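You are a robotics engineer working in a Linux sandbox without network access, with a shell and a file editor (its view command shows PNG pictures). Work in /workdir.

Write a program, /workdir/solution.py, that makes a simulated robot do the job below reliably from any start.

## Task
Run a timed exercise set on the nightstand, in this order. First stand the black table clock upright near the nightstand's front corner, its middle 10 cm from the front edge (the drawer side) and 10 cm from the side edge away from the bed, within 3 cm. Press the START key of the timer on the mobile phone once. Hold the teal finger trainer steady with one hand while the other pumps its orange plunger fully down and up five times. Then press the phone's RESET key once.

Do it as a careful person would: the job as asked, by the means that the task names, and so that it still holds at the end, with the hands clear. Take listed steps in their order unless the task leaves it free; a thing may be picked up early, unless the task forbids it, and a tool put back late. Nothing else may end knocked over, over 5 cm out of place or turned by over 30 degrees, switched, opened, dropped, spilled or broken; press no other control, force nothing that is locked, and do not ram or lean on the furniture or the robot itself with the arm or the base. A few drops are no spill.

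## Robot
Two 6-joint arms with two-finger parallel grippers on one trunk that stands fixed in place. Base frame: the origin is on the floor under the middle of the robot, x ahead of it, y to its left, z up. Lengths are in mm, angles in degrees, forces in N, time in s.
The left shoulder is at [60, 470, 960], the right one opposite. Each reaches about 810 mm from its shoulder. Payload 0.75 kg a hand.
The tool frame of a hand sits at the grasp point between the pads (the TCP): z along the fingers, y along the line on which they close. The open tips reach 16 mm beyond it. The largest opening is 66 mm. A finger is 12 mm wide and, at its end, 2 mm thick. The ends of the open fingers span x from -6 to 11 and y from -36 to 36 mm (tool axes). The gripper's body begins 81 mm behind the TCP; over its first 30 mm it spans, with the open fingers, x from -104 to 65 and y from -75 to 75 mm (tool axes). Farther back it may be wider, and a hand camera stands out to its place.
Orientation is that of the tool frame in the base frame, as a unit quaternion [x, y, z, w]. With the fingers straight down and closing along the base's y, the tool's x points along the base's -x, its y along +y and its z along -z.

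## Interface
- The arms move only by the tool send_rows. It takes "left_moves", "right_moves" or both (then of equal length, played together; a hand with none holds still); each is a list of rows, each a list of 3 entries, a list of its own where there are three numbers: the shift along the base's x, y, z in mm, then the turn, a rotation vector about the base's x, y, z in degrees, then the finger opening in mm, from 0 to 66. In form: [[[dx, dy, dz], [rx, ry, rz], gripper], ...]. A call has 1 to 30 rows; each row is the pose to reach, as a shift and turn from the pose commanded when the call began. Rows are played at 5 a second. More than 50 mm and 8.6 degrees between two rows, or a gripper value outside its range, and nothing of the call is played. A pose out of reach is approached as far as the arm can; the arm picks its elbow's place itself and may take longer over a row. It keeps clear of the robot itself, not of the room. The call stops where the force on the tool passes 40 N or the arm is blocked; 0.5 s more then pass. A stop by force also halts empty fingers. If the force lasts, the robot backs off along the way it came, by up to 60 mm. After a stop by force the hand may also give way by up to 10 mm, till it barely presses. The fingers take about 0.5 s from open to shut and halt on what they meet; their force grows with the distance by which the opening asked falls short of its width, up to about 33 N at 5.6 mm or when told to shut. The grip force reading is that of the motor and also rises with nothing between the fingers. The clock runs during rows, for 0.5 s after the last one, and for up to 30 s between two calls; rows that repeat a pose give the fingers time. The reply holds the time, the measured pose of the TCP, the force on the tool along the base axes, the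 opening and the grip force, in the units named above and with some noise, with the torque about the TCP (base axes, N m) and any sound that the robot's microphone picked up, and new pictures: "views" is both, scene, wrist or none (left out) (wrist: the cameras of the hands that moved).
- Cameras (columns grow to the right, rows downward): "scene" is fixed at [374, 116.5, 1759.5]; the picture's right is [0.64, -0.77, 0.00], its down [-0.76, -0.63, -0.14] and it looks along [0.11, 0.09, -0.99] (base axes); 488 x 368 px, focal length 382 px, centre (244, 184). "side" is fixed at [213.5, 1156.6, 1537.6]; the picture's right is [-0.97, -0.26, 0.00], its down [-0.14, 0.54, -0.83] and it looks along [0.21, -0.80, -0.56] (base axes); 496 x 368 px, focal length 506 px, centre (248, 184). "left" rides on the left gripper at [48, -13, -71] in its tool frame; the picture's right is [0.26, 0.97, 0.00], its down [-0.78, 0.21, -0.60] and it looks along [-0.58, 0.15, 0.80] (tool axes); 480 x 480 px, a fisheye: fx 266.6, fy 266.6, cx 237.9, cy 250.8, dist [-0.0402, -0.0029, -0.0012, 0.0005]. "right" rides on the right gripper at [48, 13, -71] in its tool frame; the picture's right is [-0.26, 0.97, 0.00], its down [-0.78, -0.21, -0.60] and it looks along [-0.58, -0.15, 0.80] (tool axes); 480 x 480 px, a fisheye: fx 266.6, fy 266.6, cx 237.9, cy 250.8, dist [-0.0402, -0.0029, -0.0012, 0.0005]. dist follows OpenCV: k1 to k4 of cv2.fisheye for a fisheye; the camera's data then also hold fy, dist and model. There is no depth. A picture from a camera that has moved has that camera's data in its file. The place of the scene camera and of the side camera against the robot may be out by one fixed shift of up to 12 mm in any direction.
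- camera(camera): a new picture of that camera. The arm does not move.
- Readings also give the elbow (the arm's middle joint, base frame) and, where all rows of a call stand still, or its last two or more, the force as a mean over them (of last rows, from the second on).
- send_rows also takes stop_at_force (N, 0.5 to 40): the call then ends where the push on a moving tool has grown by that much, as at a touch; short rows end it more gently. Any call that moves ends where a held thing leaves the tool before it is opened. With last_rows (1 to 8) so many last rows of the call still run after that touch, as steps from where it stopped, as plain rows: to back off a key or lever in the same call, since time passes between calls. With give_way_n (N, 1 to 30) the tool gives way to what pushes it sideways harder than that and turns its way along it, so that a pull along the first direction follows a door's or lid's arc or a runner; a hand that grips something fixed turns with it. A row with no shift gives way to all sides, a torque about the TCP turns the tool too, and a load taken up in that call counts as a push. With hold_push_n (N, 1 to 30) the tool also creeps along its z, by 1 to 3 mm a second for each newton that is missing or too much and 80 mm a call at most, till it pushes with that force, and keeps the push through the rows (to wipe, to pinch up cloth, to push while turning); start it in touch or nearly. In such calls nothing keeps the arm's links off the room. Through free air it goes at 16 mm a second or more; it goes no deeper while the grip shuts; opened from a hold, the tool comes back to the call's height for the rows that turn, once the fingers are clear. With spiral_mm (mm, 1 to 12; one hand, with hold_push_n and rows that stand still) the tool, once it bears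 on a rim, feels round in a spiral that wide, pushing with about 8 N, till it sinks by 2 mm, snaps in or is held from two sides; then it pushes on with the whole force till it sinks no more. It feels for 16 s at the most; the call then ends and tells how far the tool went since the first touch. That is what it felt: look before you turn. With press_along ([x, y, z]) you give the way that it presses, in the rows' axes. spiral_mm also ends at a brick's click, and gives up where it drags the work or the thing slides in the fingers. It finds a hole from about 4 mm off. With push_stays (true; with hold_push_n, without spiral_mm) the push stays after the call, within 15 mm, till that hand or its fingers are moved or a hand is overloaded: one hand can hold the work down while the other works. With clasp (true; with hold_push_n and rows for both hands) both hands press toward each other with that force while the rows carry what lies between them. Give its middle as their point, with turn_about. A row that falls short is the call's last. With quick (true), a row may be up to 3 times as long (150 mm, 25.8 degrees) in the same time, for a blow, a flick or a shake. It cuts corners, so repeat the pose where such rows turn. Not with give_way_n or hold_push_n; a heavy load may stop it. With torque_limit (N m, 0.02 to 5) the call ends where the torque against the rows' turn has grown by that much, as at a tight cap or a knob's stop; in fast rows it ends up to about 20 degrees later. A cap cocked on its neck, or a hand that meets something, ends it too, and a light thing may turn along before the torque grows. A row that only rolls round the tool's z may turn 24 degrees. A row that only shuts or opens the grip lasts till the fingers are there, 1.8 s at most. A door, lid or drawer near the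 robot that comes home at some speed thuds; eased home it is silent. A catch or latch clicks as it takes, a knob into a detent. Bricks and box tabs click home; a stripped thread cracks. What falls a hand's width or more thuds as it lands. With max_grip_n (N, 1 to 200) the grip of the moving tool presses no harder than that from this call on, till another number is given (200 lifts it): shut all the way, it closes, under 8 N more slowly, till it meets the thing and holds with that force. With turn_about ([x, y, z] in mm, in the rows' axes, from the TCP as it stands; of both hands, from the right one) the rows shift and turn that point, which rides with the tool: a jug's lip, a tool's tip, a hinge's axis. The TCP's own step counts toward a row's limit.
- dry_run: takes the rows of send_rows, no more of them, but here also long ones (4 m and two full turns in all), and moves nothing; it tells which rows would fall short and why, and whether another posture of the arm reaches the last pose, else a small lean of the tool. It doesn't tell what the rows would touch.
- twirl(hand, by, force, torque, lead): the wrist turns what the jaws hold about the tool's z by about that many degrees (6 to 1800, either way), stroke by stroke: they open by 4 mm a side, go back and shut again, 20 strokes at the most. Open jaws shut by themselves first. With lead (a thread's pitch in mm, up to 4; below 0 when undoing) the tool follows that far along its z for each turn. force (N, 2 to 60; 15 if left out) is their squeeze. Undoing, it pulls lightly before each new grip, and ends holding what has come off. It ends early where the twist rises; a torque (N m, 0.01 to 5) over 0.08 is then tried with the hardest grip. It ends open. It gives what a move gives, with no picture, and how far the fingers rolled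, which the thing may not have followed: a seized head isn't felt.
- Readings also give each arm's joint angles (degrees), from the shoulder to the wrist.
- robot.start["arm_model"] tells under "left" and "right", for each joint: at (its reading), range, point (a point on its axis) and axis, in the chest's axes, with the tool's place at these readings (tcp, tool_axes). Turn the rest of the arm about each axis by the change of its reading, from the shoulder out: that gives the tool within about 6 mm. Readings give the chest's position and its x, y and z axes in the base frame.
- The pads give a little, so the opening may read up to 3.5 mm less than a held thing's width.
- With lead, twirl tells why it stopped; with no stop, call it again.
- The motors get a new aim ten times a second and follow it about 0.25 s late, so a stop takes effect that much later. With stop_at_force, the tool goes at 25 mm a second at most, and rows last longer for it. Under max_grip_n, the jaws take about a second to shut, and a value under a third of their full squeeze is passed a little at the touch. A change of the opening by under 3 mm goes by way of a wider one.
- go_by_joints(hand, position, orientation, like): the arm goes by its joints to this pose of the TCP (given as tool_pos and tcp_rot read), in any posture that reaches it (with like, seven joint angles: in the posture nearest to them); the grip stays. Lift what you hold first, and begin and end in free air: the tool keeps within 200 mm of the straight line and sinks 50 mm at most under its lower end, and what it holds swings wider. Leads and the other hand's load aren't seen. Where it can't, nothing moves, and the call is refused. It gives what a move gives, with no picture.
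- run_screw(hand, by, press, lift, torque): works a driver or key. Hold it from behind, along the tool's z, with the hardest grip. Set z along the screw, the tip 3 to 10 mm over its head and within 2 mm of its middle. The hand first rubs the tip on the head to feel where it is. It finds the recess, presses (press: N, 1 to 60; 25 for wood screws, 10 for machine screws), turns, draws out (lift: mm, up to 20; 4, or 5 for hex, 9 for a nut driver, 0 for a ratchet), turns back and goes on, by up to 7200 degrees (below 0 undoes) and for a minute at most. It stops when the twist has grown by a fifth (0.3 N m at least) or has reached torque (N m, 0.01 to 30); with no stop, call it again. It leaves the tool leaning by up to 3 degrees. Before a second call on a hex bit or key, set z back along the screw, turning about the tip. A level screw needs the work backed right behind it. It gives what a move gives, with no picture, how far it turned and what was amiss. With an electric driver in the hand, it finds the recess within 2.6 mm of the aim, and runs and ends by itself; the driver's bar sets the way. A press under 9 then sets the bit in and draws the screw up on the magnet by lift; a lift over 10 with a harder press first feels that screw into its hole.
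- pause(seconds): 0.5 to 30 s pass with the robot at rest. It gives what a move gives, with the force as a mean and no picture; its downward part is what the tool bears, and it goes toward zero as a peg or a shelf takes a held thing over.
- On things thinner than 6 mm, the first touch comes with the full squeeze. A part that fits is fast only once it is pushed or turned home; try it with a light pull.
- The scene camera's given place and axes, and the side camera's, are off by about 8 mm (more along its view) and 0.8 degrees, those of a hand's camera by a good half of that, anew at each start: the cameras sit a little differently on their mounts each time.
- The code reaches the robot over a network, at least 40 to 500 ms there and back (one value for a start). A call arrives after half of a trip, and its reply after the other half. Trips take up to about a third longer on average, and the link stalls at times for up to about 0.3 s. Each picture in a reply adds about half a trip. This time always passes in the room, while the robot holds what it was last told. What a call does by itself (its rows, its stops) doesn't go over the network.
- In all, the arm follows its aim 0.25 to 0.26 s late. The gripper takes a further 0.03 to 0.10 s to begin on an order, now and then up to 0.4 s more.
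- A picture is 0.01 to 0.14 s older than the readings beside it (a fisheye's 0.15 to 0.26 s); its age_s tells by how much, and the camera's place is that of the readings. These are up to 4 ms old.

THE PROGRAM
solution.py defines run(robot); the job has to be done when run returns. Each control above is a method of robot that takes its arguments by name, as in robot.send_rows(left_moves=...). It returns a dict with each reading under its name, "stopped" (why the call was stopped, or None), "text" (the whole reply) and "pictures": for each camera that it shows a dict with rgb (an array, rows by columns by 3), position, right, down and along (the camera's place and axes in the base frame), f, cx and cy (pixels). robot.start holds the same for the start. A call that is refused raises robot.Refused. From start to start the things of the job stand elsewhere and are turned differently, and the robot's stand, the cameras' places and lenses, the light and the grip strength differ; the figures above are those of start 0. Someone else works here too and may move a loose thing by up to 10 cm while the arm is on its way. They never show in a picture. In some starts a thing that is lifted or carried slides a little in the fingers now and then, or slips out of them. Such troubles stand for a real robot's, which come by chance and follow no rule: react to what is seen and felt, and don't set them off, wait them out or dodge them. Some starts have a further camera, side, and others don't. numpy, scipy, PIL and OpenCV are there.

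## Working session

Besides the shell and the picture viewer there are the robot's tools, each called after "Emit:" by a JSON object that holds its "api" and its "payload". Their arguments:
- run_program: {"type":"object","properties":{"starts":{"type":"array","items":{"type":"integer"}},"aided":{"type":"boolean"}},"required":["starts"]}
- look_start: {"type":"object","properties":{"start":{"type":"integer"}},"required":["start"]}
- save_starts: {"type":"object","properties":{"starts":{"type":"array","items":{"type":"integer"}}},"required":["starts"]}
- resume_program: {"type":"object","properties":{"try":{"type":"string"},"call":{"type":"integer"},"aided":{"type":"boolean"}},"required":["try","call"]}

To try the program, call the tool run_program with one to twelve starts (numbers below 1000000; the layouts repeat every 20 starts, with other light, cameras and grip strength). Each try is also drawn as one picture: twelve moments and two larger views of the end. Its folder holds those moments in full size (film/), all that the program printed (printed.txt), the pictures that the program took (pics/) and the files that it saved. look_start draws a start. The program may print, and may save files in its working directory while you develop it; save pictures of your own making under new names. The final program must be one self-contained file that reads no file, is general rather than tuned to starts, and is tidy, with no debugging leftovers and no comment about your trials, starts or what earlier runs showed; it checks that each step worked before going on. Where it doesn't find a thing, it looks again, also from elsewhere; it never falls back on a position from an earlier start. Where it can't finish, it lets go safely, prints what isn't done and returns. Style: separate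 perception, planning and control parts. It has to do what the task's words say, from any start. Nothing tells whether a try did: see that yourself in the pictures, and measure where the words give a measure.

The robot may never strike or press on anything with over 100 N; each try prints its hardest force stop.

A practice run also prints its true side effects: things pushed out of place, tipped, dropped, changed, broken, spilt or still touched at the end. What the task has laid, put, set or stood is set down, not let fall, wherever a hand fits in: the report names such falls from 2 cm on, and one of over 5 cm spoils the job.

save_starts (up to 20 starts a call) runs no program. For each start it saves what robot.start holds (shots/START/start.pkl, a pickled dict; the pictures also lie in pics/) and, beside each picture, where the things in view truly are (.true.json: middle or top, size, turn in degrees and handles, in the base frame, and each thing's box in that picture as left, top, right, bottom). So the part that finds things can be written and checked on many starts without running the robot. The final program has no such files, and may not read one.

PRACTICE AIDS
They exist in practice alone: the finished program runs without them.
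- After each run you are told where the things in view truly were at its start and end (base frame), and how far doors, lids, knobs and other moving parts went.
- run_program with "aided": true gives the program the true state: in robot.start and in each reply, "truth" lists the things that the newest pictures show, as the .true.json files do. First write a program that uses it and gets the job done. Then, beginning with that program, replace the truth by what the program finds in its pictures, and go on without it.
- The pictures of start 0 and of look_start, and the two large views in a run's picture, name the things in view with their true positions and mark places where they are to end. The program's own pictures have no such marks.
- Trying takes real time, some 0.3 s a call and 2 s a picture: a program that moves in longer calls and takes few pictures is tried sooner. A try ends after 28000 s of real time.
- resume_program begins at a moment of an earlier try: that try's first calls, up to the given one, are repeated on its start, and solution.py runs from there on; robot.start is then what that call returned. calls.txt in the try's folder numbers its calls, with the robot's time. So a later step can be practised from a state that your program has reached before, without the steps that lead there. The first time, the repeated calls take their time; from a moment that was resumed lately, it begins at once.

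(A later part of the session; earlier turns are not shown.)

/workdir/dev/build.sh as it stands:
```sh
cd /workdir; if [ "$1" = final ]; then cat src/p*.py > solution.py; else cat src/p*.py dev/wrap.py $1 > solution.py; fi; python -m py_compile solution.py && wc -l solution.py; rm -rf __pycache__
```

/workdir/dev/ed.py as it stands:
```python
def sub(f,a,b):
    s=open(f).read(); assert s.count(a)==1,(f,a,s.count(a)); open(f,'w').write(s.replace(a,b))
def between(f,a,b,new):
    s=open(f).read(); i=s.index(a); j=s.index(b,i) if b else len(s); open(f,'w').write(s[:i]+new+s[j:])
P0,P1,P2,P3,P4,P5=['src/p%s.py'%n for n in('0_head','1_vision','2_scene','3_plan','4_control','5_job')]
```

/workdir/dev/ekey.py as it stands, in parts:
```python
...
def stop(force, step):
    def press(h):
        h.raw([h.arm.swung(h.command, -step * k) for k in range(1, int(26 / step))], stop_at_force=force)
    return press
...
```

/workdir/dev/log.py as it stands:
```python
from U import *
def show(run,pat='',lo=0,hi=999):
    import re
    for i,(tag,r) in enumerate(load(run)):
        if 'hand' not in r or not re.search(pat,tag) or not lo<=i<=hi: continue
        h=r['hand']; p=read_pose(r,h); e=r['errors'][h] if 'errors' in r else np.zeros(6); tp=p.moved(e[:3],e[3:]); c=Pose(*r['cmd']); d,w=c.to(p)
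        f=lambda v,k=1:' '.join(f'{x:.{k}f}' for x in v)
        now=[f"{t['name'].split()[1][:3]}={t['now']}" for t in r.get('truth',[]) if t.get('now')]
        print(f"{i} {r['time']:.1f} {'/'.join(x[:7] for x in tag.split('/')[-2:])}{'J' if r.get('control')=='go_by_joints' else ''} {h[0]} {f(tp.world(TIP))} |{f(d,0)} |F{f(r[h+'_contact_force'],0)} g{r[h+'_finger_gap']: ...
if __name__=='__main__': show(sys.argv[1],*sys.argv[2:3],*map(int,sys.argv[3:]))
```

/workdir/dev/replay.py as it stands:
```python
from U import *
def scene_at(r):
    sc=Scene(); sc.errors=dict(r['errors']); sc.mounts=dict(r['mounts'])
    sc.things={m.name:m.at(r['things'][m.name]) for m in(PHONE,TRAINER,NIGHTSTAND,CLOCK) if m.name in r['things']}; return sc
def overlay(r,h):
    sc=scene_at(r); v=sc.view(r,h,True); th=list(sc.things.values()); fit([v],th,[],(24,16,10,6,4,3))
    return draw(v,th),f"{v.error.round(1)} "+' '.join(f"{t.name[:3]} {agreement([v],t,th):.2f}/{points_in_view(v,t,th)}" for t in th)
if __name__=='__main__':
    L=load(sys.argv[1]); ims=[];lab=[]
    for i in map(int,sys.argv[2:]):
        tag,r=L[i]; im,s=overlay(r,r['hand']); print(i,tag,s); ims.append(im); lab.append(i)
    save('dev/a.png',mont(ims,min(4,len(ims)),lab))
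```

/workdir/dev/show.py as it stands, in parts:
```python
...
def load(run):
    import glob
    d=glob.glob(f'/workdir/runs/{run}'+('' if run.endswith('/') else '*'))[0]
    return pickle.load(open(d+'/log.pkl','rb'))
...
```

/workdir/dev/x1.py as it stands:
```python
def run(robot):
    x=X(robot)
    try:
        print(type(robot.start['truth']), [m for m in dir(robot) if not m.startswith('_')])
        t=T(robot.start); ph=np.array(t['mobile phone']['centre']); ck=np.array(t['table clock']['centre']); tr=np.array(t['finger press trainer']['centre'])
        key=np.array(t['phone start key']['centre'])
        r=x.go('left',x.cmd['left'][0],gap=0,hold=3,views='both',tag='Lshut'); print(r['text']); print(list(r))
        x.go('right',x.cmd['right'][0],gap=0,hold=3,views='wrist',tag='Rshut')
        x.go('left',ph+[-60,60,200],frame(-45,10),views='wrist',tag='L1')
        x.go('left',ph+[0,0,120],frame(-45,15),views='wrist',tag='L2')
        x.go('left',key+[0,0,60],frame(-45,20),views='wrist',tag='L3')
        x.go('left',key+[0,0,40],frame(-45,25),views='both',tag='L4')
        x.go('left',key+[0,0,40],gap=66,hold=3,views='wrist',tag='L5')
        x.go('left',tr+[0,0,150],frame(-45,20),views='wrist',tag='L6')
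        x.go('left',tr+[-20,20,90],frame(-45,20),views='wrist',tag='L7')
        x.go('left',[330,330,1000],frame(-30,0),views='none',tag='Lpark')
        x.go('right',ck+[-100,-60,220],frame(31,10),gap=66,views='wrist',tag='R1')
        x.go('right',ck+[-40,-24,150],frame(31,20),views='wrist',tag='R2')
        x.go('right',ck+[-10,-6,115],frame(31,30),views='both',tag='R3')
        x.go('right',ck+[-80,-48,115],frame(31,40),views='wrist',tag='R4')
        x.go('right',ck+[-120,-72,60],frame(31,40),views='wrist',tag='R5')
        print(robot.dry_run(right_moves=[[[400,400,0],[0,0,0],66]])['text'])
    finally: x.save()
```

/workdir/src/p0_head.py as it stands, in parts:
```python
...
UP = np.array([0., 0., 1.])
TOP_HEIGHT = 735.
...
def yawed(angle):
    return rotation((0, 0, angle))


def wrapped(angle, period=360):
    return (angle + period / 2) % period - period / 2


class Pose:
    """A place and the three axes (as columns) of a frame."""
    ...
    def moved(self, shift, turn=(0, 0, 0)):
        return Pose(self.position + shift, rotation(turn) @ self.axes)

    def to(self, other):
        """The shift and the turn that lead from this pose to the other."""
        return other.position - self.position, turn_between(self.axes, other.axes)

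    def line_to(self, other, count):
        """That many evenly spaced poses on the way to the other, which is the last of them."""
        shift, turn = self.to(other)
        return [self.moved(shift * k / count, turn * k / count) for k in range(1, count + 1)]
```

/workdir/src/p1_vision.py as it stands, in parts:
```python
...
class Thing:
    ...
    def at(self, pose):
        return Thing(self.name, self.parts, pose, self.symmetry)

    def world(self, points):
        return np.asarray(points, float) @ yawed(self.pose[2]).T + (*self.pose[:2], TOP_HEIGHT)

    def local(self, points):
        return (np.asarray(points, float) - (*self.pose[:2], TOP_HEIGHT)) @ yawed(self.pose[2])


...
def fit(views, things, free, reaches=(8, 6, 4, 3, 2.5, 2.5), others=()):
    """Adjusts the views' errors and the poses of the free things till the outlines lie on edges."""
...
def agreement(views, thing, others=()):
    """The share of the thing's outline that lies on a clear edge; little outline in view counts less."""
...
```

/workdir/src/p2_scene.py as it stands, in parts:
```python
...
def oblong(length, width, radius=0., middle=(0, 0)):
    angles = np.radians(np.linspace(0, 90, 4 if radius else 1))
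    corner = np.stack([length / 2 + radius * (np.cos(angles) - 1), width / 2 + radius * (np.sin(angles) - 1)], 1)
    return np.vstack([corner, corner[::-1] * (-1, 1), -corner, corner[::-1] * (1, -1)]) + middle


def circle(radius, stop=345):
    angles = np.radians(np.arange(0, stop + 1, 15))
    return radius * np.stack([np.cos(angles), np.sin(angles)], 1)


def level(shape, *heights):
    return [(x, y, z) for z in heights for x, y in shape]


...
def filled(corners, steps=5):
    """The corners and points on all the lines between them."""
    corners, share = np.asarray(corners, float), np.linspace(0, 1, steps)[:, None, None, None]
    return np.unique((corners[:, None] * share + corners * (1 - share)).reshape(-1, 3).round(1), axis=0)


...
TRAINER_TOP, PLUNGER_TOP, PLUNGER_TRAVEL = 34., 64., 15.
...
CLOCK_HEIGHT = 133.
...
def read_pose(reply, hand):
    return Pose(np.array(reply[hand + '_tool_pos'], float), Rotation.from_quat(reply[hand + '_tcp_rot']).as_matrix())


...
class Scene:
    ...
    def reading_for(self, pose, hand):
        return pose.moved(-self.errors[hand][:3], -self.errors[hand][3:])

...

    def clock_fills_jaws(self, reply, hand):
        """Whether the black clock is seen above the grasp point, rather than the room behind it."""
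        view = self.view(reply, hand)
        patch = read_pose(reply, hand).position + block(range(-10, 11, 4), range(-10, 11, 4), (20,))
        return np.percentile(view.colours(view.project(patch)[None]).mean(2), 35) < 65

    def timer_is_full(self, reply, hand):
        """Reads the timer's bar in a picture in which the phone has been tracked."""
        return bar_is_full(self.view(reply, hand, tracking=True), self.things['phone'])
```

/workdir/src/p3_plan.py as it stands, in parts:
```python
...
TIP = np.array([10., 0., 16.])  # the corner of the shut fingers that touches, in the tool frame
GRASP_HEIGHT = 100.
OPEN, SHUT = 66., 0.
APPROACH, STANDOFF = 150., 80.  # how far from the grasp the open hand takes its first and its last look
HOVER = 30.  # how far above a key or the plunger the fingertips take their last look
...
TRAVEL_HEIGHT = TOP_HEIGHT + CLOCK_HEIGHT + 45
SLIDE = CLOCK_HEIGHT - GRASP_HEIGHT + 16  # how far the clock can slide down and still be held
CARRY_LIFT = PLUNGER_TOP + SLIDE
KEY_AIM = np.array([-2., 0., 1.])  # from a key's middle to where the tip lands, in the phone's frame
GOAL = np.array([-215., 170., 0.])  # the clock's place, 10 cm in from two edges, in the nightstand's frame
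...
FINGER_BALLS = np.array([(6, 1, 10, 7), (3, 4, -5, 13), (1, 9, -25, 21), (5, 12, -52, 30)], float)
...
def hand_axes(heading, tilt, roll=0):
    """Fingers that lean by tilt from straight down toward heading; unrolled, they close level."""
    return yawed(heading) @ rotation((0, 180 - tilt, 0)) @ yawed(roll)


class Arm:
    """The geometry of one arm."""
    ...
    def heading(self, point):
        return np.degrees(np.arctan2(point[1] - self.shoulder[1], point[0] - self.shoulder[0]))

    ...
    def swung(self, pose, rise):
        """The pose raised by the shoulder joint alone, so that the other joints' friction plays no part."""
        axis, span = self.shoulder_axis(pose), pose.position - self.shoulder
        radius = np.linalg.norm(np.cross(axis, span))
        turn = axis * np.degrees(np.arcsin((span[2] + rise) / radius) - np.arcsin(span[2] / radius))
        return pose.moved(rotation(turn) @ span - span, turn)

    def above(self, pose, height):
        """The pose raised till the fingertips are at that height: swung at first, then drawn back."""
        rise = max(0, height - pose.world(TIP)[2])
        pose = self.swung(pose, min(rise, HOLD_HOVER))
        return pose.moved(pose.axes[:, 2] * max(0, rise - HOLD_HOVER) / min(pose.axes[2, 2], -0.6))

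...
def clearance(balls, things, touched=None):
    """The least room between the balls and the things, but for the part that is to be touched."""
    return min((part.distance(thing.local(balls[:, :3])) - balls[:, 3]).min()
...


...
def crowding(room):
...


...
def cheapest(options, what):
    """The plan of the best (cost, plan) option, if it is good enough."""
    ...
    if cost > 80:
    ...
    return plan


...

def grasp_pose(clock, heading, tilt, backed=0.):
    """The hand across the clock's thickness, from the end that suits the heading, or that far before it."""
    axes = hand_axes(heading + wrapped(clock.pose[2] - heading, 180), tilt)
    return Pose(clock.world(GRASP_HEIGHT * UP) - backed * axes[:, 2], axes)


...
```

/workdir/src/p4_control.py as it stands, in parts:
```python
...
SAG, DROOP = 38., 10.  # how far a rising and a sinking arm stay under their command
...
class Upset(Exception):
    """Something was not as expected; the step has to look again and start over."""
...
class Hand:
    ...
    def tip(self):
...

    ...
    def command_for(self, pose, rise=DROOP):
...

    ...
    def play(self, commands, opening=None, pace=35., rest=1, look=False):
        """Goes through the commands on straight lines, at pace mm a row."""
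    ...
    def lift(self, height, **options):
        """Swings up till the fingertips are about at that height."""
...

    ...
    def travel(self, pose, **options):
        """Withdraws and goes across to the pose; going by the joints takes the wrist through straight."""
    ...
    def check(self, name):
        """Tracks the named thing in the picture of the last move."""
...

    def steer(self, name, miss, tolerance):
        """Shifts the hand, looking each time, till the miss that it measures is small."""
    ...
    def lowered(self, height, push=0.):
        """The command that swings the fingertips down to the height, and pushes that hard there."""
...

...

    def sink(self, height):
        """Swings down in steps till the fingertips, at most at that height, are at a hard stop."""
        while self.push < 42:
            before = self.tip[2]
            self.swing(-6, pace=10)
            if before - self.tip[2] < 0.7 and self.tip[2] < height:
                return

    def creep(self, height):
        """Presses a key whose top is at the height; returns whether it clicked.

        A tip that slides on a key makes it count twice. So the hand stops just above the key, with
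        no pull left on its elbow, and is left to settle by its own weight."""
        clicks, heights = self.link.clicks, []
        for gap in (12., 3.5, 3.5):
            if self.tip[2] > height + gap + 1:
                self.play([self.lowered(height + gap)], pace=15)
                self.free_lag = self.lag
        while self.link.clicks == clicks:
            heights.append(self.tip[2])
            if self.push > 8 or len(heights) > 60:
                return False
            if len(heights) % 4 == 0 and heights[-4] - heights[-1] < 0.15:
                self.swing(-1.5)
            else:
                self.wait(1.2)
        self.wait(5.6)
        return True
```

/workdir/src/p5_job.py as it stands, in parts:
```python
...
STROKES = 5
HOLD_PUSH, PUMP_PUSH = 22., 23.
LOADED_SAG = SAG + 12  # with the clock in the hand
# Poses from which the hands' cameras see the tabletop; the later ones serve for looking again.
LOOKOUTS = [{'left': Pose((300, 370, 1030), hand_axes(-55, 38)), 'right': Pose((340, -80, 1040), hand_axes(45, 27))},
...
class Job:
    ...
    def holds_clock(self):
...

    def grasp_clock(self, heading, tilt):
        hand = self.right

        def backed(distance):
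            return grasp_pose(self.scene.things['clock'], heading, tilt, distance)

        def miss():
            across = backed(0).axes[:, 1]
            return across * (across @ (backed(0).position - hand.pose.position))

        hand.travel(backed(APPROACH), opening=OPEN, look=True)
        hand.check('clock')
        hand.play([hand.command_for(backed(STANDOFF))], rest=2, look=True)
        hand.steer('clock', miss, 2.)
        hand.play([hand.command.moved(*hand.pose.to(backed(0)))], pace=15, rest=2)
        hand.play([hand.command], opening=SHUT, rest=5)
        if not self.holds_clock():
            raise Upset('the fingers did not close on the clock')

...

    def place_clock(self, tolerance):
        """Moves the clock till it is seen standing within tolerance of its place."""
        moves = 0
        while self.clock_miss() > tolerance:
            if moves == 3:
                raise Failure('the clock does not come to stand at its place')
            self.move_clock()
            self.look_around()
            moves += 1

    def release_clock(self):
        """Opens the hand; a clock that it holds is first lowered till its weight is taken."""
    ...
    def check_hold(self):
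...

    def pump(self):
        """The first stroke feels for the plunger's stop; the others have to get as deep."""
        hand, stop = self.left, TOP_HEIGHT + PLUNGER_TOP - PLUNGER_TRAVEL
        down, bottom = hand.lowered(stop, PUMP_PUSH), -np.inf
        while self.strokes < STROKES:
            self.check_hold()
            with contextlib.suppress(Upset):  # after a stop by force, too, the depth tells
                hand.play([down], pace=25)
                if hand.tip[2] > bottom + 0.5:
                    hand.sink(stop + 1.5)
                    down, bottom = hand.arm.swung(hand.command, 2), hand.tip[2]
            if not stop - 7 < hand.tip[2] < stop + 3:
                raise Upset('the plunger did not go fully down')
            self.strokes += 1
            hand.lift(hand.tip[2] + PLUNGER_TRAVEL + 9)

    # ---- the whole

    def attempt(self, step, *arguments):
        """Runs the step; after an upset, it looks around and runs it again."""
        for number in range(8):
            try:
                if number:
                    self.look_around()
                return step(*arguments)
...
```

View /workdir/runs/031_start24/film.png

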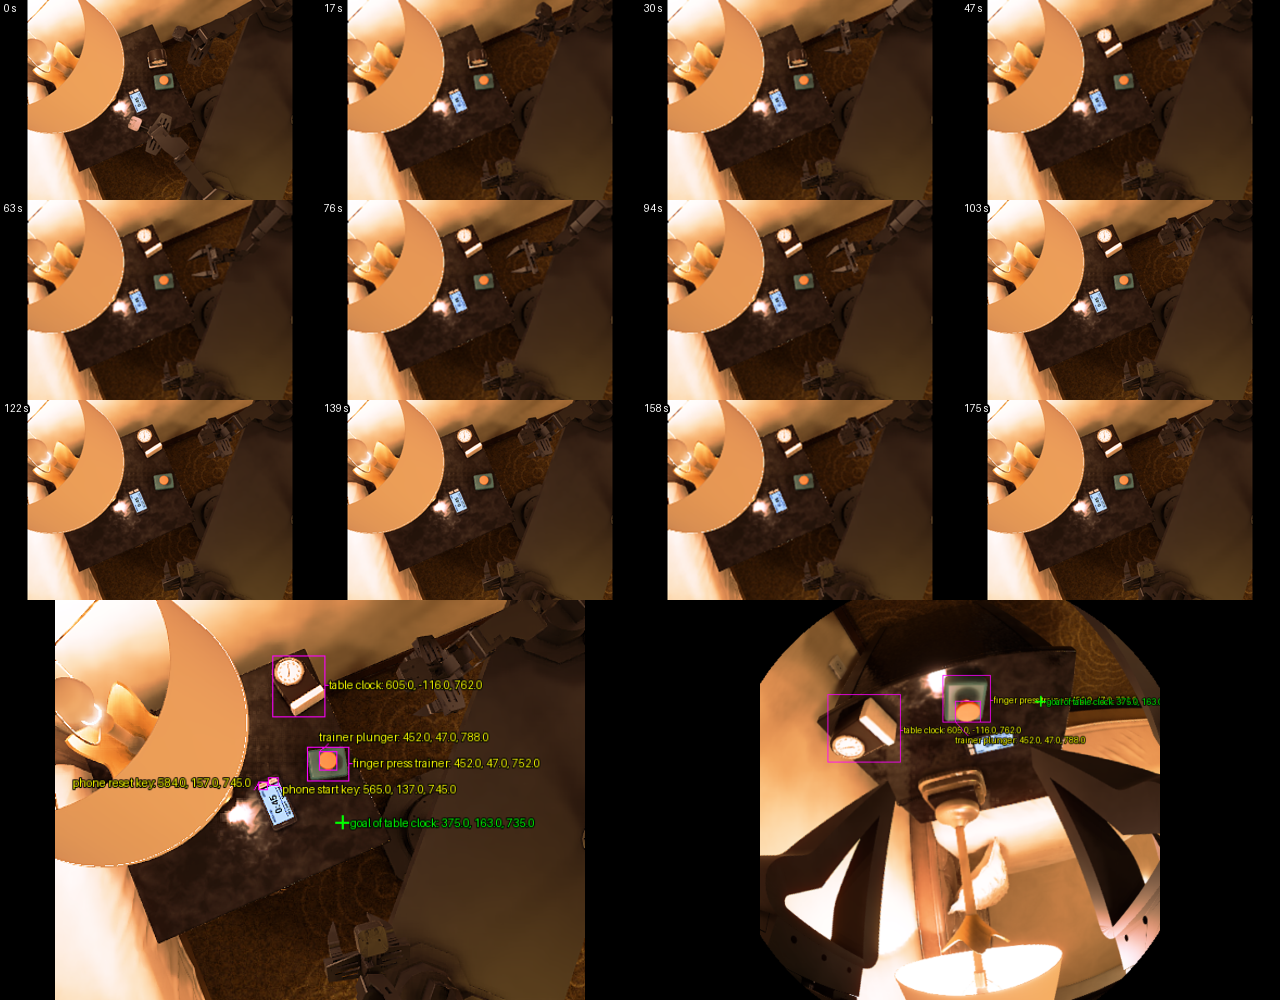

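```bash
cd /workdir && python - <<'E'
import sys; sys.path.insert(0,'dev')
from rep import *
for d in sorted(glob.glob('runs/0[23]*/log.pkl')):
    run=d[5:-7]
    if run<'025': continue
    L=load(run)
    for i,(t,r) in enumerate(L):
        if r.get('stopped') and 'held thing' in r['stopped']:
            print(run,i,len(r['kw']['right_moves']),'dt %.2f'%(r['time']-L[i-1][1]['time']),r['text'][:420].replace('\n',' | '));print()
E
python dev/log.py 031_start55/ . 66 82 | cut -c1-220
```

```text
028_start24/ 20 7 dt 2.70 time: 38.9 | left_tool_pos: [284.7, 369.8, 1059.2] | left_tcp_rot: [0.446, 0.817, -0.122, 0.345] | left_contact_force: [0.2, -0.3, 0.6] | left_wrist_torque: [-0.01, -0.03, 0.02] | left_finger_gap: 65.7 | left_gripper_force: 0.0 | left_joint angles: [-0.4, -44.1, 0.0, 136.2, 35.4, 61.4, -67.6] | left_elbow: [-106.2, 469.6, 1214.7] | right_tool_pos: [521.7, -17.4, 921.2] | right_tcp_rot: [-0.276, 0.745, 0.159, 0.586] | right_contact_force: 

029_start33/ 20 7 dt 2.60 time: 40.8 | left_tool_pos: [285.3, 369.8, 1060.2] | left_tcp_rot: [0.449, 0.815, -0.119, 0.347] | left_contact_force: [-0.1, -0.3, 0.2] | left_wrist_torque: [0.04, 0.0, -0.03] | left_finger_gap: 65.8 | left_gripper_force: 0.0 | left_joint angles: [-0.2, -44.1, 0.0, 136.1, 35.3, 61.2, -68.0] | left_elbow: [-106.1, 466.8, 1217.1] | right_tool_pos: [528.7, 18.3, 920.5] | right_tcp_rot: [-0.164, 0.78, 0.182, 0.576] | right_contact_force: [-1

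030_start42/ 20 9 dt 2.80 time: 38.8 | left_tool_pos: [285.1, 369.8, 1063.1] | left_tcp_rot: [0.447, 0.815, -0.114, 0.35] | left_contact_force: [-0.2, 1.0, 0.1] | left_wrist_torque: [-0.09, -0.06, 0.09] | left_finger_gap: 66.0 | left_gripper_force: 0.0 | left_joint angles: [0.2, -44.6, 0.0, 135.9, 34.7, 60.9, -67.0] | left_elbow: [-107.8, 470.7, 1213.9] | right_tool_pos: [536.6, -47.0, 949.6] | right_tcp_rot: [-0.206, 0.752, 0.166, 0.604] | right_contact_force: [-

030_start42/ 38 8 dt 2.90 time: 74.7 | left_tool_pos: [286.9, 370.6, 1069.9] | left_tcp_rot: [0.425, 0.819, -0.136, 0.362] | left_contact_force: [-0.4, -0.5, -0.4] | left_mean force: [0.47, -0.5, -0.32] | left_wrist_torque: [0.02, -0.05, 0.06] | left_finger_gap: 66.0 | left_gripper_force: 0.0 | left_joint angles: [-2.7, -44.6, 0.0, 135.6, 38.5, 62.3, -67.7] | left_elbow: [-107.7, 462.5, 1214.4] | right_tool_pos: [375.6, 172.3, 893.5] | right_tcp_rot: [-0.309, 0.75

031_start24/ 20 9 dt 3.30 time: 40.5 | left_tool_pos: [284.6, 369.3, 1058.9] | left_tcp_rot: [0.447, 0.816, -0.12, 0.345] | left_contact_force: [0.2, -1.3, -0.1] | left_wrist_torque: [0.04, 0.0, 0.01] | left_finger_gap: 65.3 | left_gripper_force: 0.1 | left_joint angles: [0.0, -44.2, 0.0, 136.3, 35.1, 61.0, -67.4] | left_elbow: [-105.8, 469.1, 1217.3] | right_tool_pos: [522.8, -17.2, 946.8] | right_tcp_rot: [-0.267, 0.734, 0.165, 0.602] | right_contact_force: [1.3

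67 134.3 exercis/bear r 465.7 13.8 769.8 |3 2 12 |F-8 -7 16 g0    
68 136.0 travel/withdra l 539.5 157.2 924.6 |-1 -1 -26 |F16 -9 -3 g0    
69 137.5 hover/travelJ l 452.8 84.7 926.9 |2 2 -24 |F13 -10 -4 g0    
70 138.7 hover/travel l 452.2 84.9 927.0 |2 2 -24 |F12 -10 -4 g0    P
71 140.8 exercis/hover l 471.2 48.9 832.9 |1 4 -6 |F-12 12 3 g0    P
72 142.5 exercis/pump l 461.0 53.5 785.3 |8 -4 18 |F4 -3 15 g0  plu=13.5   
73 143.7 sink/swing l 461.0 53.6 783.7 |9 -5 23 |F-4 5 18 g0  plu=15.0   
74 144.9 sink/swing l 461.0 53.4 783.6 |11 -6 29 |F-10 9 22 g0  plu=15.0   
75 146.4 lift/swing l 461.3 49.4 813.6 |-6 4 -32 |F10 -8 -8 g0    
76 148.1 exercis/pump l 457.2 53.1 783.2 |7 -6 26 |F-10 8 24 g0  plu=15.0   
77 149.7 lift/swing l 460.2 49.9 814.3 |-7 5 -31 |F9 -8 -8 g0    
78 151.5 exercis/pump l 458.1 53.2 788.0 |7 -6 31 |F-2 3 5 g0  plu=10.8 stopped in row 5 (left hand): the force on the tool passed its limit at 40 N (the readings  
79 153.4 travel/withdra l 447.6 88.5 937.8 |3 -4 -13 |F13 -12 -3 g0    
80 155.5 look_ar/travelJ l 290.7 368.0 1045.8 |2 0 -4 |F10 -2 4 g0    
81 157.2 look_ar/travel l 289.7 368.3 1045.3 |1 0 -4 |F11 -2 3 g66    
82 159.4 travel/withdra r 437.6 -77.0 959.7 |7 8 8 |F12 10 -4 g0    
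```

```bash
cd /workdir
python - <<'E'
import sys; sys.path.insert(0,'dev')
from rep import *
L=load('031_start55/'); print(L[78][1]['stopped']); print(L[78][1]['kw'])
E
for r in 031_start50 031_start53; do python dev/log.py $r/ 'pump' | cut -c1-120; done; python dev/counter.py 031
```

```text
stopped in row 5 (left hand): the force on the tool passed its limit at 40 N (the readings are from after the stop); the commanded pose is now the measured one
{'left_moves': [[[-3.944790191118784, 3.4822253008367596, -22.03301746610225], [1.4517202748728246, 1.644560993566534, -1.3918326824881098e-15], 0.0], [[-7.889580382237625, 6.964450601673519, -44.06603493220439], [2.903440549745656, 3.289121987133068, 3.463479235054433e-15], 0.0], [[-11.83437057335641, 10.446675902510279, -66.09905239830664], [4.355160824618483, 4.9336829806996, 8.715980934941789e-17], 0.0], [[-15.779160764475193, 13.928901203347039, -88.13206986440889], [5.806881099491313, 6.578243974266133, 1.3221103758894137e-15], 0.0], [[-15.779160764475193, 13.928901203347039, -88.13206986440889], [5.806881099491313, 6.578243974266133, 1.3221103758894137e-15], 0.0]], 'views': 'none'}
69 122.6 exercis/pump l 426.4 67.8 785.6 |7 -4 18 |F-5 5 17 g0  plu=15.0   
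70 123.6 sink/swing l 426.5 67.7 785.5 |8 -6 24 |F-11 11 22 g0  plu=15.0   
71 124.5 sink/swing l 426.5 67.7 785.5 |10 -7 30 |F-3 4 27 g0  plu=15.0   
72 125.5 sink/swing l 426.6 67.7 785.5 |11 -9 36 |F-16 18 30 g0  plu=15.0   
73 126.8 lift/swing l 431.0 63.5 819.3 |-4 6 -28 |F19 -18 -3 g0    
74 128.4 exercis/pump l 425.2 68.9 785.5 |10 -7 34 |F-17 18 30 g0  plu=15.0   
75 129.7 lift/swing l 430.0 63.8 818.1 |-5 6 -29 |F15 -14 -4 g0    
76 131.3 exercis/pump l 425.7 68.8 785.5 |10 -7 34 |F-15 17 30 g0  plu=15.0   
77 132.6 lift/swing l 429.3 64.5 815.5 |-5 7 -32 |F0 0 -9 g0    
78 134.2 exercis/pump l 425.6 68.2 785.7 |10 -8 34 |F-12 12 30 g0  plu=15.0   
79 135.5 lift/swing l 429.4 64.1 816.3 |-5 6 -31 |F6 -6 -8 g0    
80 137.1 exercis/pump l 425.3 68.4 785.6 |10 -8 34 |F-16 16 28 g0  plu=15.0   
81 138.4 lift/swing l 428.7 64.0 815.6 |-6 6 -32 |F-0 1 -9 g0    
82 166.5 exercis/pump l 453.0 113.0 786.3 |6 -6 17 |F-1 -0 18 g0  plu=15.0   
83 167.7 sink/swing l 453.1 113.0 786.2 |8 -7 23 |F-8 7 23 g0  plu=15.0   
84 168.9 sink/swing l 453.1 113.0 786.1 |9 -9 29 |F-8 6 30 g0  plu=15.0   
85 170.1 sink/swing l 453.1 112.8 786.1 |11 -10 35 |F-14 13 32 g0  plu=15.0   
86 171.8 lift/swing l 458.0 109.4 822.0 |-5 5 -26 |F8 -6 -6 g0    
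87 173.6 exercis/pump l 452.9 113.6 786.2 |10 -9 33 |F-14 12 32 g0  plu=15.0   
88 175.2 lift/swing l 457.7 109.1 821.4 |-5 4 -27 |F5 -5 -8 g0    
89 177.0 exercis/pump l 452.6 114.4 786.0 |10 -8 33 |F-16 14 30 g0  plu=15.0   
90 178.6 lift/swing l 456.7 109.5 820.3 |-6 5 -28 |F3 -2 -9 g0    
91 180.4 exercis/pump l 452.9 113.8 786.1 |10 -9 33 |F-15 13 29 g0  plu=15.0   
92 182.0 lift/swing l 456.9 109.7 821.4 |-6 5 -26 |F3 -4 -8 g0    
93 183.8 exercis/pump l 453.0 114.5 786.1 |10 -8 33 |F-14 13 31 g0  plu=15.0   
94 185.3 lift/swing l 457.2 110.5 820.5 |-6 6 -27 |F8 -6 -7 g0    Traceback (most recent call last):
  File "/workdir/dev/counter.py", line 22, in <module>
    for im in faces(d[5:]+'/'): ims.append(im); lab.append(d.split('start')[1])
              ~~~~~^^^^^^^^^^^
  File "/workdir/dev/counter.py", line 8, in faces
    sc=scene_at(r if 'trainer' in r['things'] else L[last][1]); v=sc.view(r,c,c in HANDS); th=list(sc.things.values()); tr=sc.things['trainer']
  File "/workdir/dev/replay.py", line 3, in scene_at
    sc=Scene(); sc.errors=dict(r['errors']); sc.mounts=dict(r['mounts'])
                               ~^^^^^^^^^^
KeyError: 'errors'
```

View /workdir/dev/a.png

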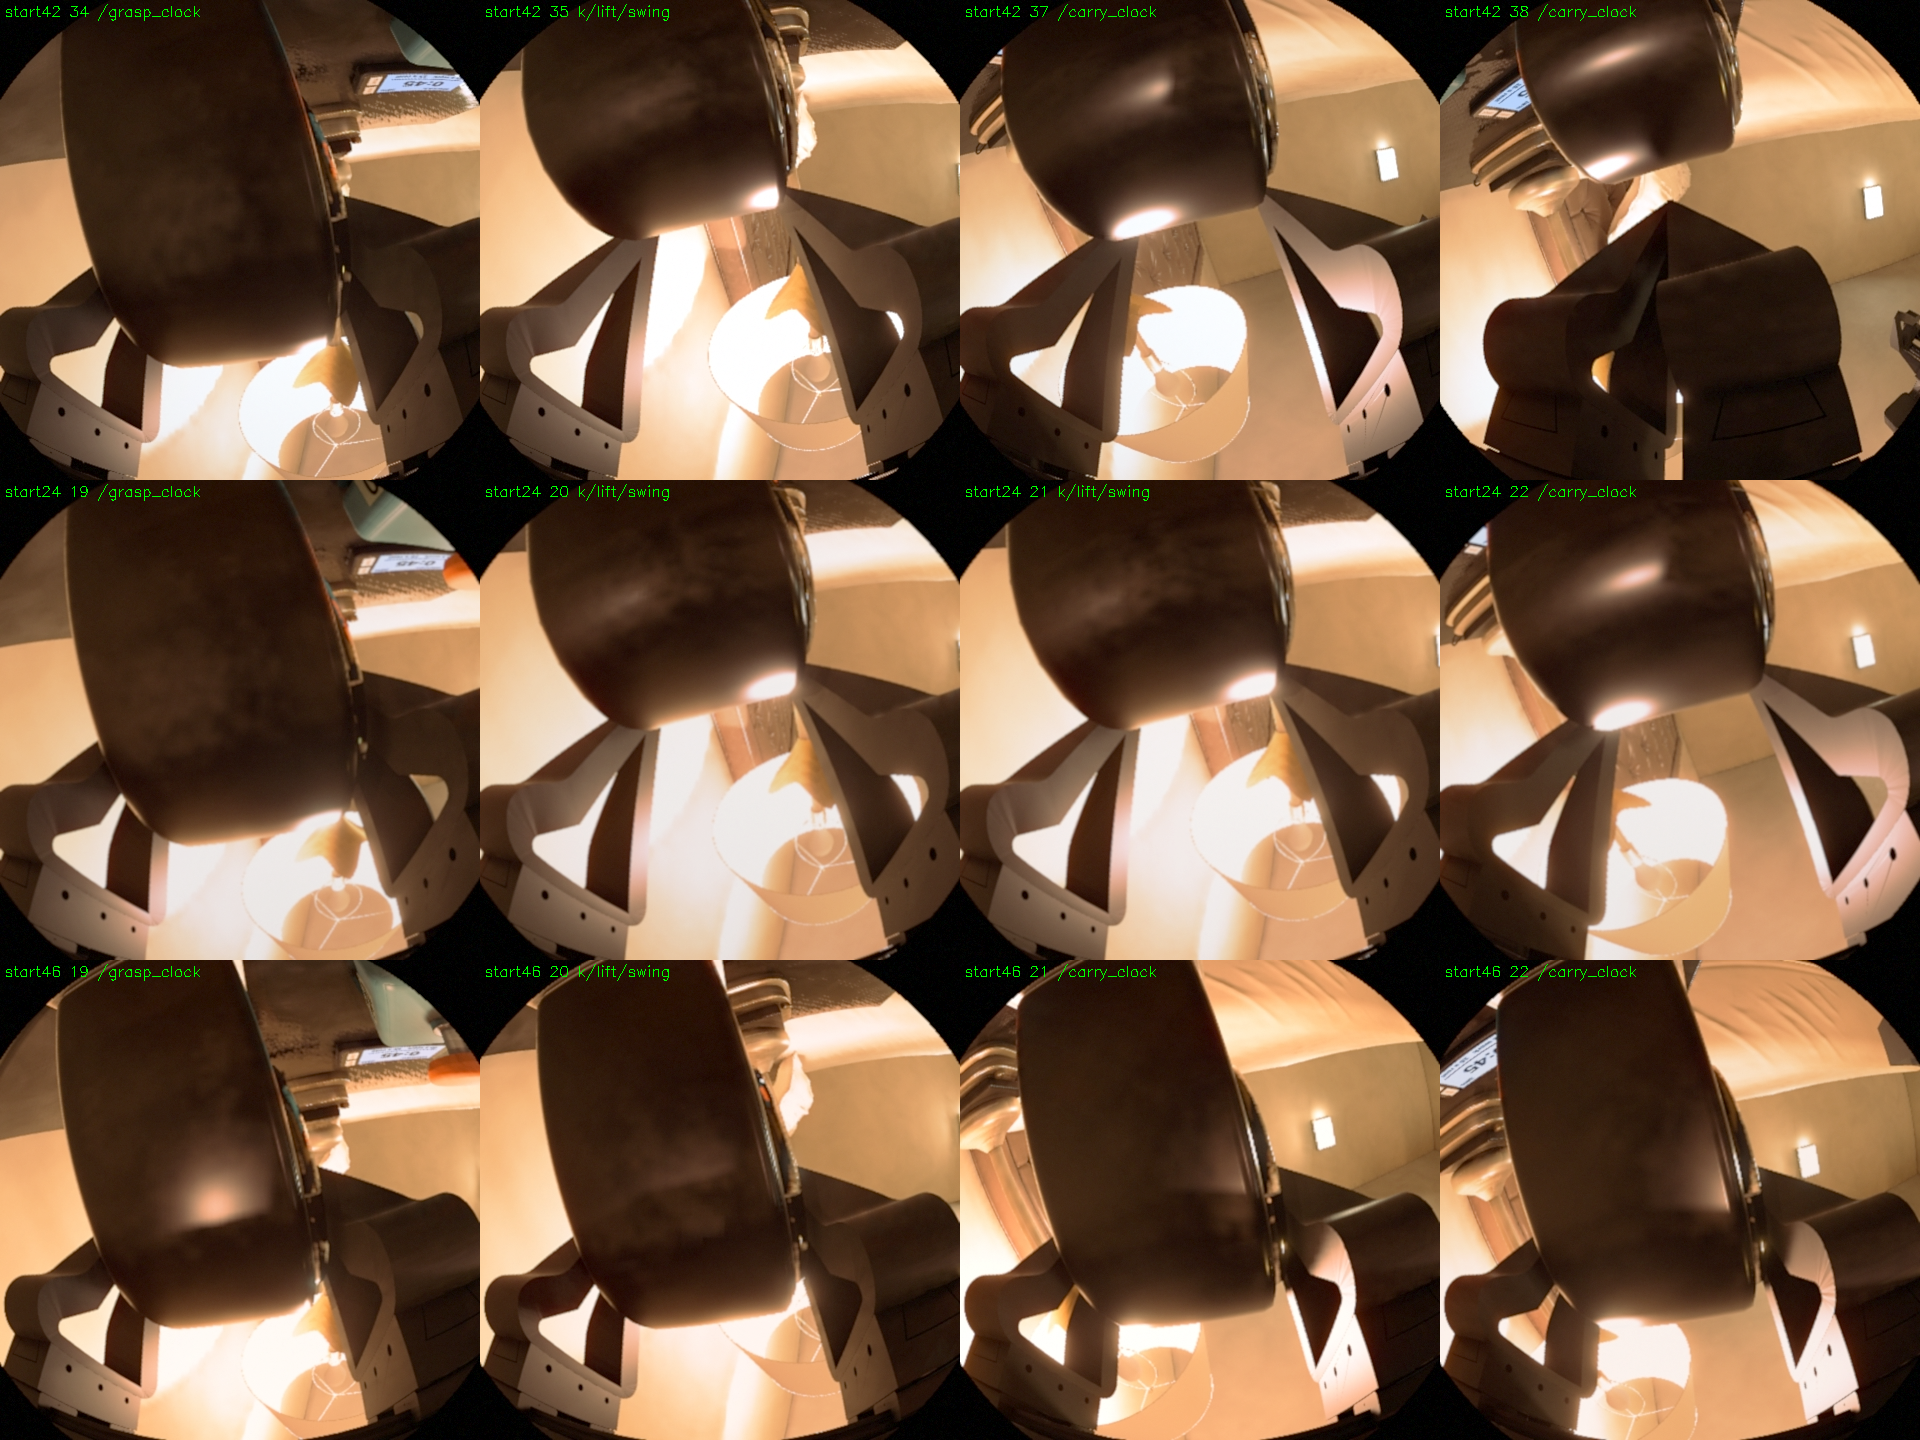

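```bash
cd /workdir && cat dev/counter.py | tail -8; python dev/counter.py 031_start5
```

```text
        ims.append((255*((im-im.min())/(np.percentile(im,99)-im.min())).clip(0,1)**.7).astype(np.uint8))
    return ims
if __name__=='__main__':
    ims=[];lab=[]
    for a in sys.argv[1:]:
        for d in sorted(glob.glob(f'runs/{a}*')):
            for im in faces(d[5:]+'/'): ims.append(im); lab.append(d.split('start')[1])
    save('dev/a.png',mont(ims,6,lab))
```

View /workdir/dev/a.png

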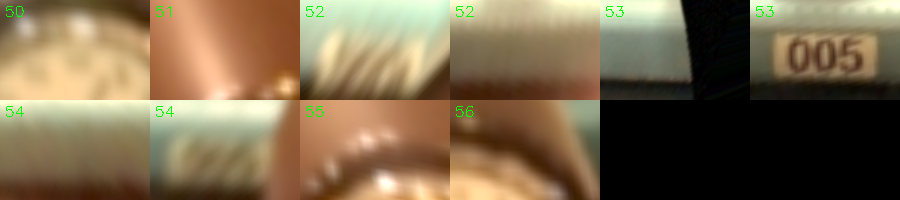

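```bash
cd /workdir && rm -rf dev/src_031 && cp -r src dev/src_031 && python - <<'E'
import sys; sys.path.insert(0,'dev')
from ed import *
# planning
sub(P3,"GRASP_HEIGHT = 100.\n","")
sub(P3,"""SLIDE = CLOCK_HEIGHT - GRASP_HEIGHT + 16  # how far the clock can slide down and still be held
CARRY_LIFT = PLUNGER_TOP + SLIDE
""","CARRY_LIFT = PLUNGER_TOP + 24\n")
between(P3,"def grasp_pose(",None,'''def grasp_pose(clock, grip, backed=0.):
    """The hand's pose for the grip, which is a pose in the clock's frame, or that far before it."""
    return Pose(clock.world(grip.world((0, 0, -backed))), yawed(clock.pose[2]) @ grip.axes)


def plan_clock(scene, arm):
    """The grip across the clock's thickness, and the clock as it is to stand.

    A low grip is best: from it, a clock that slips is guided by the fingers till it stands."""
    def strain(*poses):
        return max(arm.strain(scene.reading_for(pose, arm.name)) for pose in poses)

    clock, nightstand = scene.things['clock'], scene.things['nightstand']
    trainer, goal = scene.things['trainer'].world((0, 0, 0)), nightstand.world(GOAL)
    others = [thing for thing in scene.things.values() if thing is not clock]
    foot = filled(level(oblong(91, 57), 5))
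    end = 180 * (abs(wrapped(arm.heading(clock.pose) - clock.pose[2])) > 90)
    options = []
    for tilt, height in itertools.product(range(26, 69, 3), (52, 60, 70, 85, 100)):
        grip = Pose(height * UP, hand_axes(end, tilt))
        way = [grasp_pose(clock, grip, backed) for backed in (0, STANDOFF / 2, STANDOFF, APPROACH)]
        balls = np.vstack([arm.balls(pose, OPEN) for pose in way])
        body = arm.balls(way[0])[2 * len(FINGER_BALLS):]
        room = min(clearance(balls, others), clearance(body, [clock]) + 8, (body[:, 2] - body[:, 3]).min() - TOP_HEIGHT + 3)
        grasp_cost = strain(*way) + crowding(room) + 0.1 * tilt + 0.5 * (height - 52)
        for offset, aside in itertools.product([(0, 0), *circle(8)[::3]], range(-30, 31, 10) if grasp_cost < 80 else ()):
            place = nightstand.world(GOAL + (*offset, 0))
            placed = clock.at((*place[:2], arm.heading(place) + aside - end))
            pose = grasp_pose(placed, grip)
            room = clearance(np.vstack([arm.balls(pose, OPEN), np.c_[placed.world(foot), np.zeros(len(foot))]]), others)
            cost = strain(pose, arm.above(pose, TRAVEL_HEIGHT), *way[0].line_to(pose, 4)[1:-1]) + crowding(room)
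            cost += 0.8 * np.hypot(*offset) + 0.1 * abs(wrapped(placed.pose[2] - clock.pose[2]))
            cost += 1.2 * (np.linalg.norm(goal - trainer) - np.linalg.norm(place - trainer))
            options.append((grasp_cost + cost, (grip, placed)))
    return cheapest(options, 'move the clock')
''')
E
sh dev/build.sh; cat > dev/tplan6.py <<'E'
from rep import *
import time, solution as S
seen={}
for d in sorted(glob.glob('runs/0[23]*/log.pkl'))[::-1]:
    n=int(d.split('start')[1].split('/')[0])%20
    if n in seen or d[5:8]<'026': continue
    L=load(d[5:-7]); g=[i for i,(t,r) in enumerate(L) if 'grasp_clock' in t]
    if not g: continue
    seen[n]=(L[0][1],L[g[0]][1])
pickle.dump({n:({k:v for k,v in a.items() if k!='pictures'},{k:v for k,v in b.items() if k!='pictures'}) for n,(a,b) in seen.items()},open('dev/layouts.pkl','wb'))
for n,(st,r) in sorted(seen.items()):
    sc=scene_at(r); arm=Arm(st,'right'); t0=time.time(); grip,placed=plan_clock(sc,arm); dt=time.time()-t0
    c=sc.things['clock']; others=[t for t in sc.things.values() if t is not c]
    g,p=grasp_pose(c,grip),grasp_pose(placed,grip)
    print(n,'h',grip.position[2],'tilt %.0f'%np.degrees(np.arccos(-grip.axes[2,2])),'room grasp %.0f place %.0f'%(clearance(arm.balls(g,OPEN),others),clearance(arm.balls(p,OPEN),others)),'strain %.0f %.0f'%(arm.strain(g),arm.strain(p)),'yaw %.0f'%wrapped(placed.pose[2]-sc.things['nightstand'].pose[2],180),'off',(sc.things['nightstand'].local(placed.world((0,0,0)))-GOAL).round(),'%.1fs'%dt)
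E
python dev/tplan6.py
```

```text
1278 solution.py
0 h 52.0 tilt 62 room grasp 28 place 38 strain 0 0 yaw -4 off [0. 8. 0.] 3.5s
1 h 52.0 tilt 47 room grasp 8 place 20 strain 3 9 yaw 9 off [0. 8. 0.] 2.8s
2 h 52.0 tilt 62 room grasp 39 place 30 strain 0 3 yaw -1 off [-0.  8.  0.] 3.2s
3 h 52.0 tilt 59 room grasp 15 place 43 strain 1 0 yaw -13 off [0. 8. 0.] 3.5s
4 h 52.0 tilt 62 room grasp 23 place 40 strain 0 4 yaw -1 off [0. 8. 0.] 3.5s
5 h 60.0 tilt 68 room grasp 23 place 25 strain 0 13 yaw 4 off [0. 8. 0.] 3.0s
6 h 52.0 tilt 62 room grasp 22 place 20 strain 0 11 yaw 13 off [0. 8. 0.] 3.4s
7 h 52.0 tilt 50 room grasp 7 place 35 strain 2 7 yaw 9 off [-0.  8.  0.] 3.1s
8 h 52.0 tilt 62 room grasp 32 place 33 strain 0 4 yaw -1 off [0. 8. 0.] 3.0s
9 h 52.0 tilt 59 room grasp 9 place 39 strain 0 1 yaw -4 off [0. 8. 0.] 3.1s
10 h 52.0 tilt 62 room grasp 29 place 24 strain 0 4 yaw -0 off [0. 8. 0.] 3.3s
11 h 52.0 tilt 65 room grasp 9 place 22 strain 0 8 yaw 13 off [-0.  8.  0.] 3.2s
12 h 52.0 tilt 62 room grasp 14 place 31 strain 0 4 yaw -1 off [0. 8. 0.] 3.3s
13 h 52.0 tilt 62 room grasp 17 place 44 strain 0 6 yaw 3 off [-6.  6.  0.] 3.3s
14 h 52.0 tilt 62 room grasp 63 place 37 strain 0 4 yaw -0 off [0. 8. 0.] 3.2s
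15 h 85.0 tilt 59 room grasp 15 place 58 strain 3 3 yaw -1 off [0. 8. 0.] 1.9s
16 h 85.0 tilt 59 room grasp 14 place 61 strain 1 0 yaw -5 off [0. 8. 0.] 2.8s
17 h 52.0 tilt 62 room grasp 23 place 37 strain 0 2 yaw -1 off [-6.  6.  0.] 3.3s
18 h 52.0 tilt 62 room grasp 45 place 47 strain 0 0 yaw -5 off [0. 8. 0.] 3.2s
19 h 70.0 tilt 38 room grasp 16 place 51 strain 0 0 yaw 11 off [-0.  8.  0.] 3.3s
```

```bash
cd /workdir && python - <<'E'
import sys; sys.path.insert(0,'dev')
from ed import *
between(P2,"    def clock_fills_jaws(","    def timer_is_full(",'''    def clock_slide(self, reply, hand, taken):
        """How far the clock has slid down in the fingers, since the hand gripped it at the pose taken."""
        view, clock, scores = self.view(reply, hand), self.things['clock'], {}
        unmoved = np.concatenate(read_pose(reply, hand).to(taken))
        for guess in range(0, 100, 6):
            view.expected = view.error = unmoved + (0, 0, guess, 0, 0, 0)
            fit([view], [clock], [], (16, 10, 6, 4, 3))
            scores[view.error[2] - unmoved[2]] = agreement([view], clock)
        return max(scores, key=scores.get)

''')
between(P5,"    def grasp_clock(","    def place_clock(",'''    def grasp_clock(self, grip):
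        hand = self.right

        def backed(distance):
            return grasp_pose(self.scene.things['clock'], grip, distance)

        def miss():
            across = backed(0).axes[:, 1]
            return across * (across @ (backed(0).position - hand.pose.position))

        hand.travel(hand.arm.above(backed(APPROACH), TRAVEL_HEIGHT), opening=OPEN, look=True)
        hand.check('clock')
        hand.play([hand.command_for(backed(distance)) for distance in (APPROACH, STANDOFF)], rest=2, look=True)
        hand.steer('clock', miss, 2.)
        hand.play([hand.command.moved(*hand.pose.to(backed(0)))], pace=15, rest=2)
        hand.play([hand.command], opening=SHUT, rest=5)
        hand.free_lag = -DROOP - WEIGHT_SAG
        if not self.holds_clock():
            raise Upset('the fingers did not close on the clock')

    def lift_clock(self):
        """Returns how far the clock has slid in the fingers; after a long slide it had better be gripped anew."""
        hand, taken = self.right, self.right.pose
        hand.lift(hand.tip[2] + CARRY_LIFT, pace=20, look=True)
        slide = max(0, self.scene.clock_slide(self.link.reply, hand.name, taken))
        if slide > 10 and self.slides < 5:
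            self.slides += 1
            raise Upset(f'the clock slid by {slide:.0f} mm in the fingers')
        return slide

    def carry_clock(self, place, slide):
        """Takes the lifted clock over the other things, till the hand is a little above the pose place."""
        hand = self.right
        for _ in range(3):
            with contextlib.suppress(Upset):
                hand.play([hand.command_for(place, CARRY_LIFT + slide + SAG)], pace=25)
                hand.play([hand.command_for(place, HOVER + slide + DROOP + WEIGHT_SAG)], pace=15, rest=2)
                hand.free_lag = hand.lag
                return
            if not self.holds_clock():
                raise Upset('the clock slipped out of the fingers')

    def move_clock(self):
        hand = self.right
        grip, placed = plan_clock(self.scene, hand.arm)
        try:
            self.grasp_clock(grip)
            clock = self.scene.things['clock']
            grip = Pose(clock.local(hand.pose.position), yawed(-clock.pose[2]) @ hand.pose.axes)
            self.carry_clock(grasp_pose(placed, grip), self.lift_clock())
        finally:
            self.release_clock()

''')
sub(P5,"LOADED_SAG = SAG + 12  # with the clock in the hand\n","WEIGHT_SAG = 8.  # how much lower the hand hangs with the clock in it\n")
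between(P5,"    def pump(self):","    # ---- the whole",'''    def pump(self):
        """The first stroke feels for the plunger's stop; the others have to get as deep."""
        hand, stop = self.left, TOP_HEIGHT + PLUNGER_TOP - PLUNGER_TRAVEL
        down, bottom = hand.lowered(stop, PUMP_PUSH), -np.inf
        while self.strokes < STROKES:
            self.check_hold()
            with contextlib.suppress(Upset):  # a stop by force lets the plunger back only a little
                hand.play([down], pace=25)
            down = hand.slack
            if hand.tip[2] > bottom + 0.5:
                down, bottom = hand.sink(stop + 1.5)
            if not stop - 7 < bottom < stop + 4:
                raise Upset('the plunger did not go fully down')
            self.strokes += 1
            hand.lift(bottom + PLUNGER_TRAVEL + 9)

''')
between(P4,"    def sink(self, height):","    def creep(",'''    def sink(self, height):
        """Swings down in steps to a hard stop, which is trusted at once under that height.

        Returns a command that reaches the stop, and the fingertips' height there."""
        reaching, lowest = self.slack, self.tip[2]
        with contextlib.suppress(Upset):
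            while self.push < 42:
                self.play([self.arm.swung(self.slack, -6)], pace=10)
                sunk, lowest = lowest - self.tip[2], min(lowest, self.tip[2])
                if sunk > 0.7:
                    reaching = self.slack
                elif lowest < height:
                    break
        return self.arm.swung(reaching, -4), lowest

''')
E
sh dev/build.sh; sed -n '/def above/,/def balls/p' src/p3_plan.py; grep -n "TRAVEL_HEIGHT\|TOP_HEIGHT + 20" src/p4*.py src/p5*.py
```

```text
1291 solution.py
    def above(self, pose, height):
        """The pose raised till the fingertips are at that height: swung at first, then drawn back."""
        rise = max(0, height - pose.world(TIP)[2])
        pose = self.swung(pose, min(rise, HOLD_HOVER))
        return pose.moved(pose.axes[:, 2] * max(0, rise - HOLD_HOVER) / min(pose.axes[2, 2], -0.6))

    def balls(self, pose, gap=0):
src/p4_control.py:111:        if self.tip[2] < TRAVEL_HEIGHT - 20:
src/p4_control.py:112:            clear = self.command_for(self.arm.above(self.pose, TRAVEL_HEIGHT), SAG)
src/p4_control.py:147:        self.travel(above(TRAVEL_HEIGHT - TOP_HEIGHT - spot[2]), opening=SHUT, look=True)
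src/p4_control.py:171:            if self.tip[2] < TOP_HEIGHT + 20:
src/p5_job.py:73:        hand.travel(hand.arm.above(backed(APPROACH), TRAVEL_HEIGHT), opening=OPEN, look=True)
```

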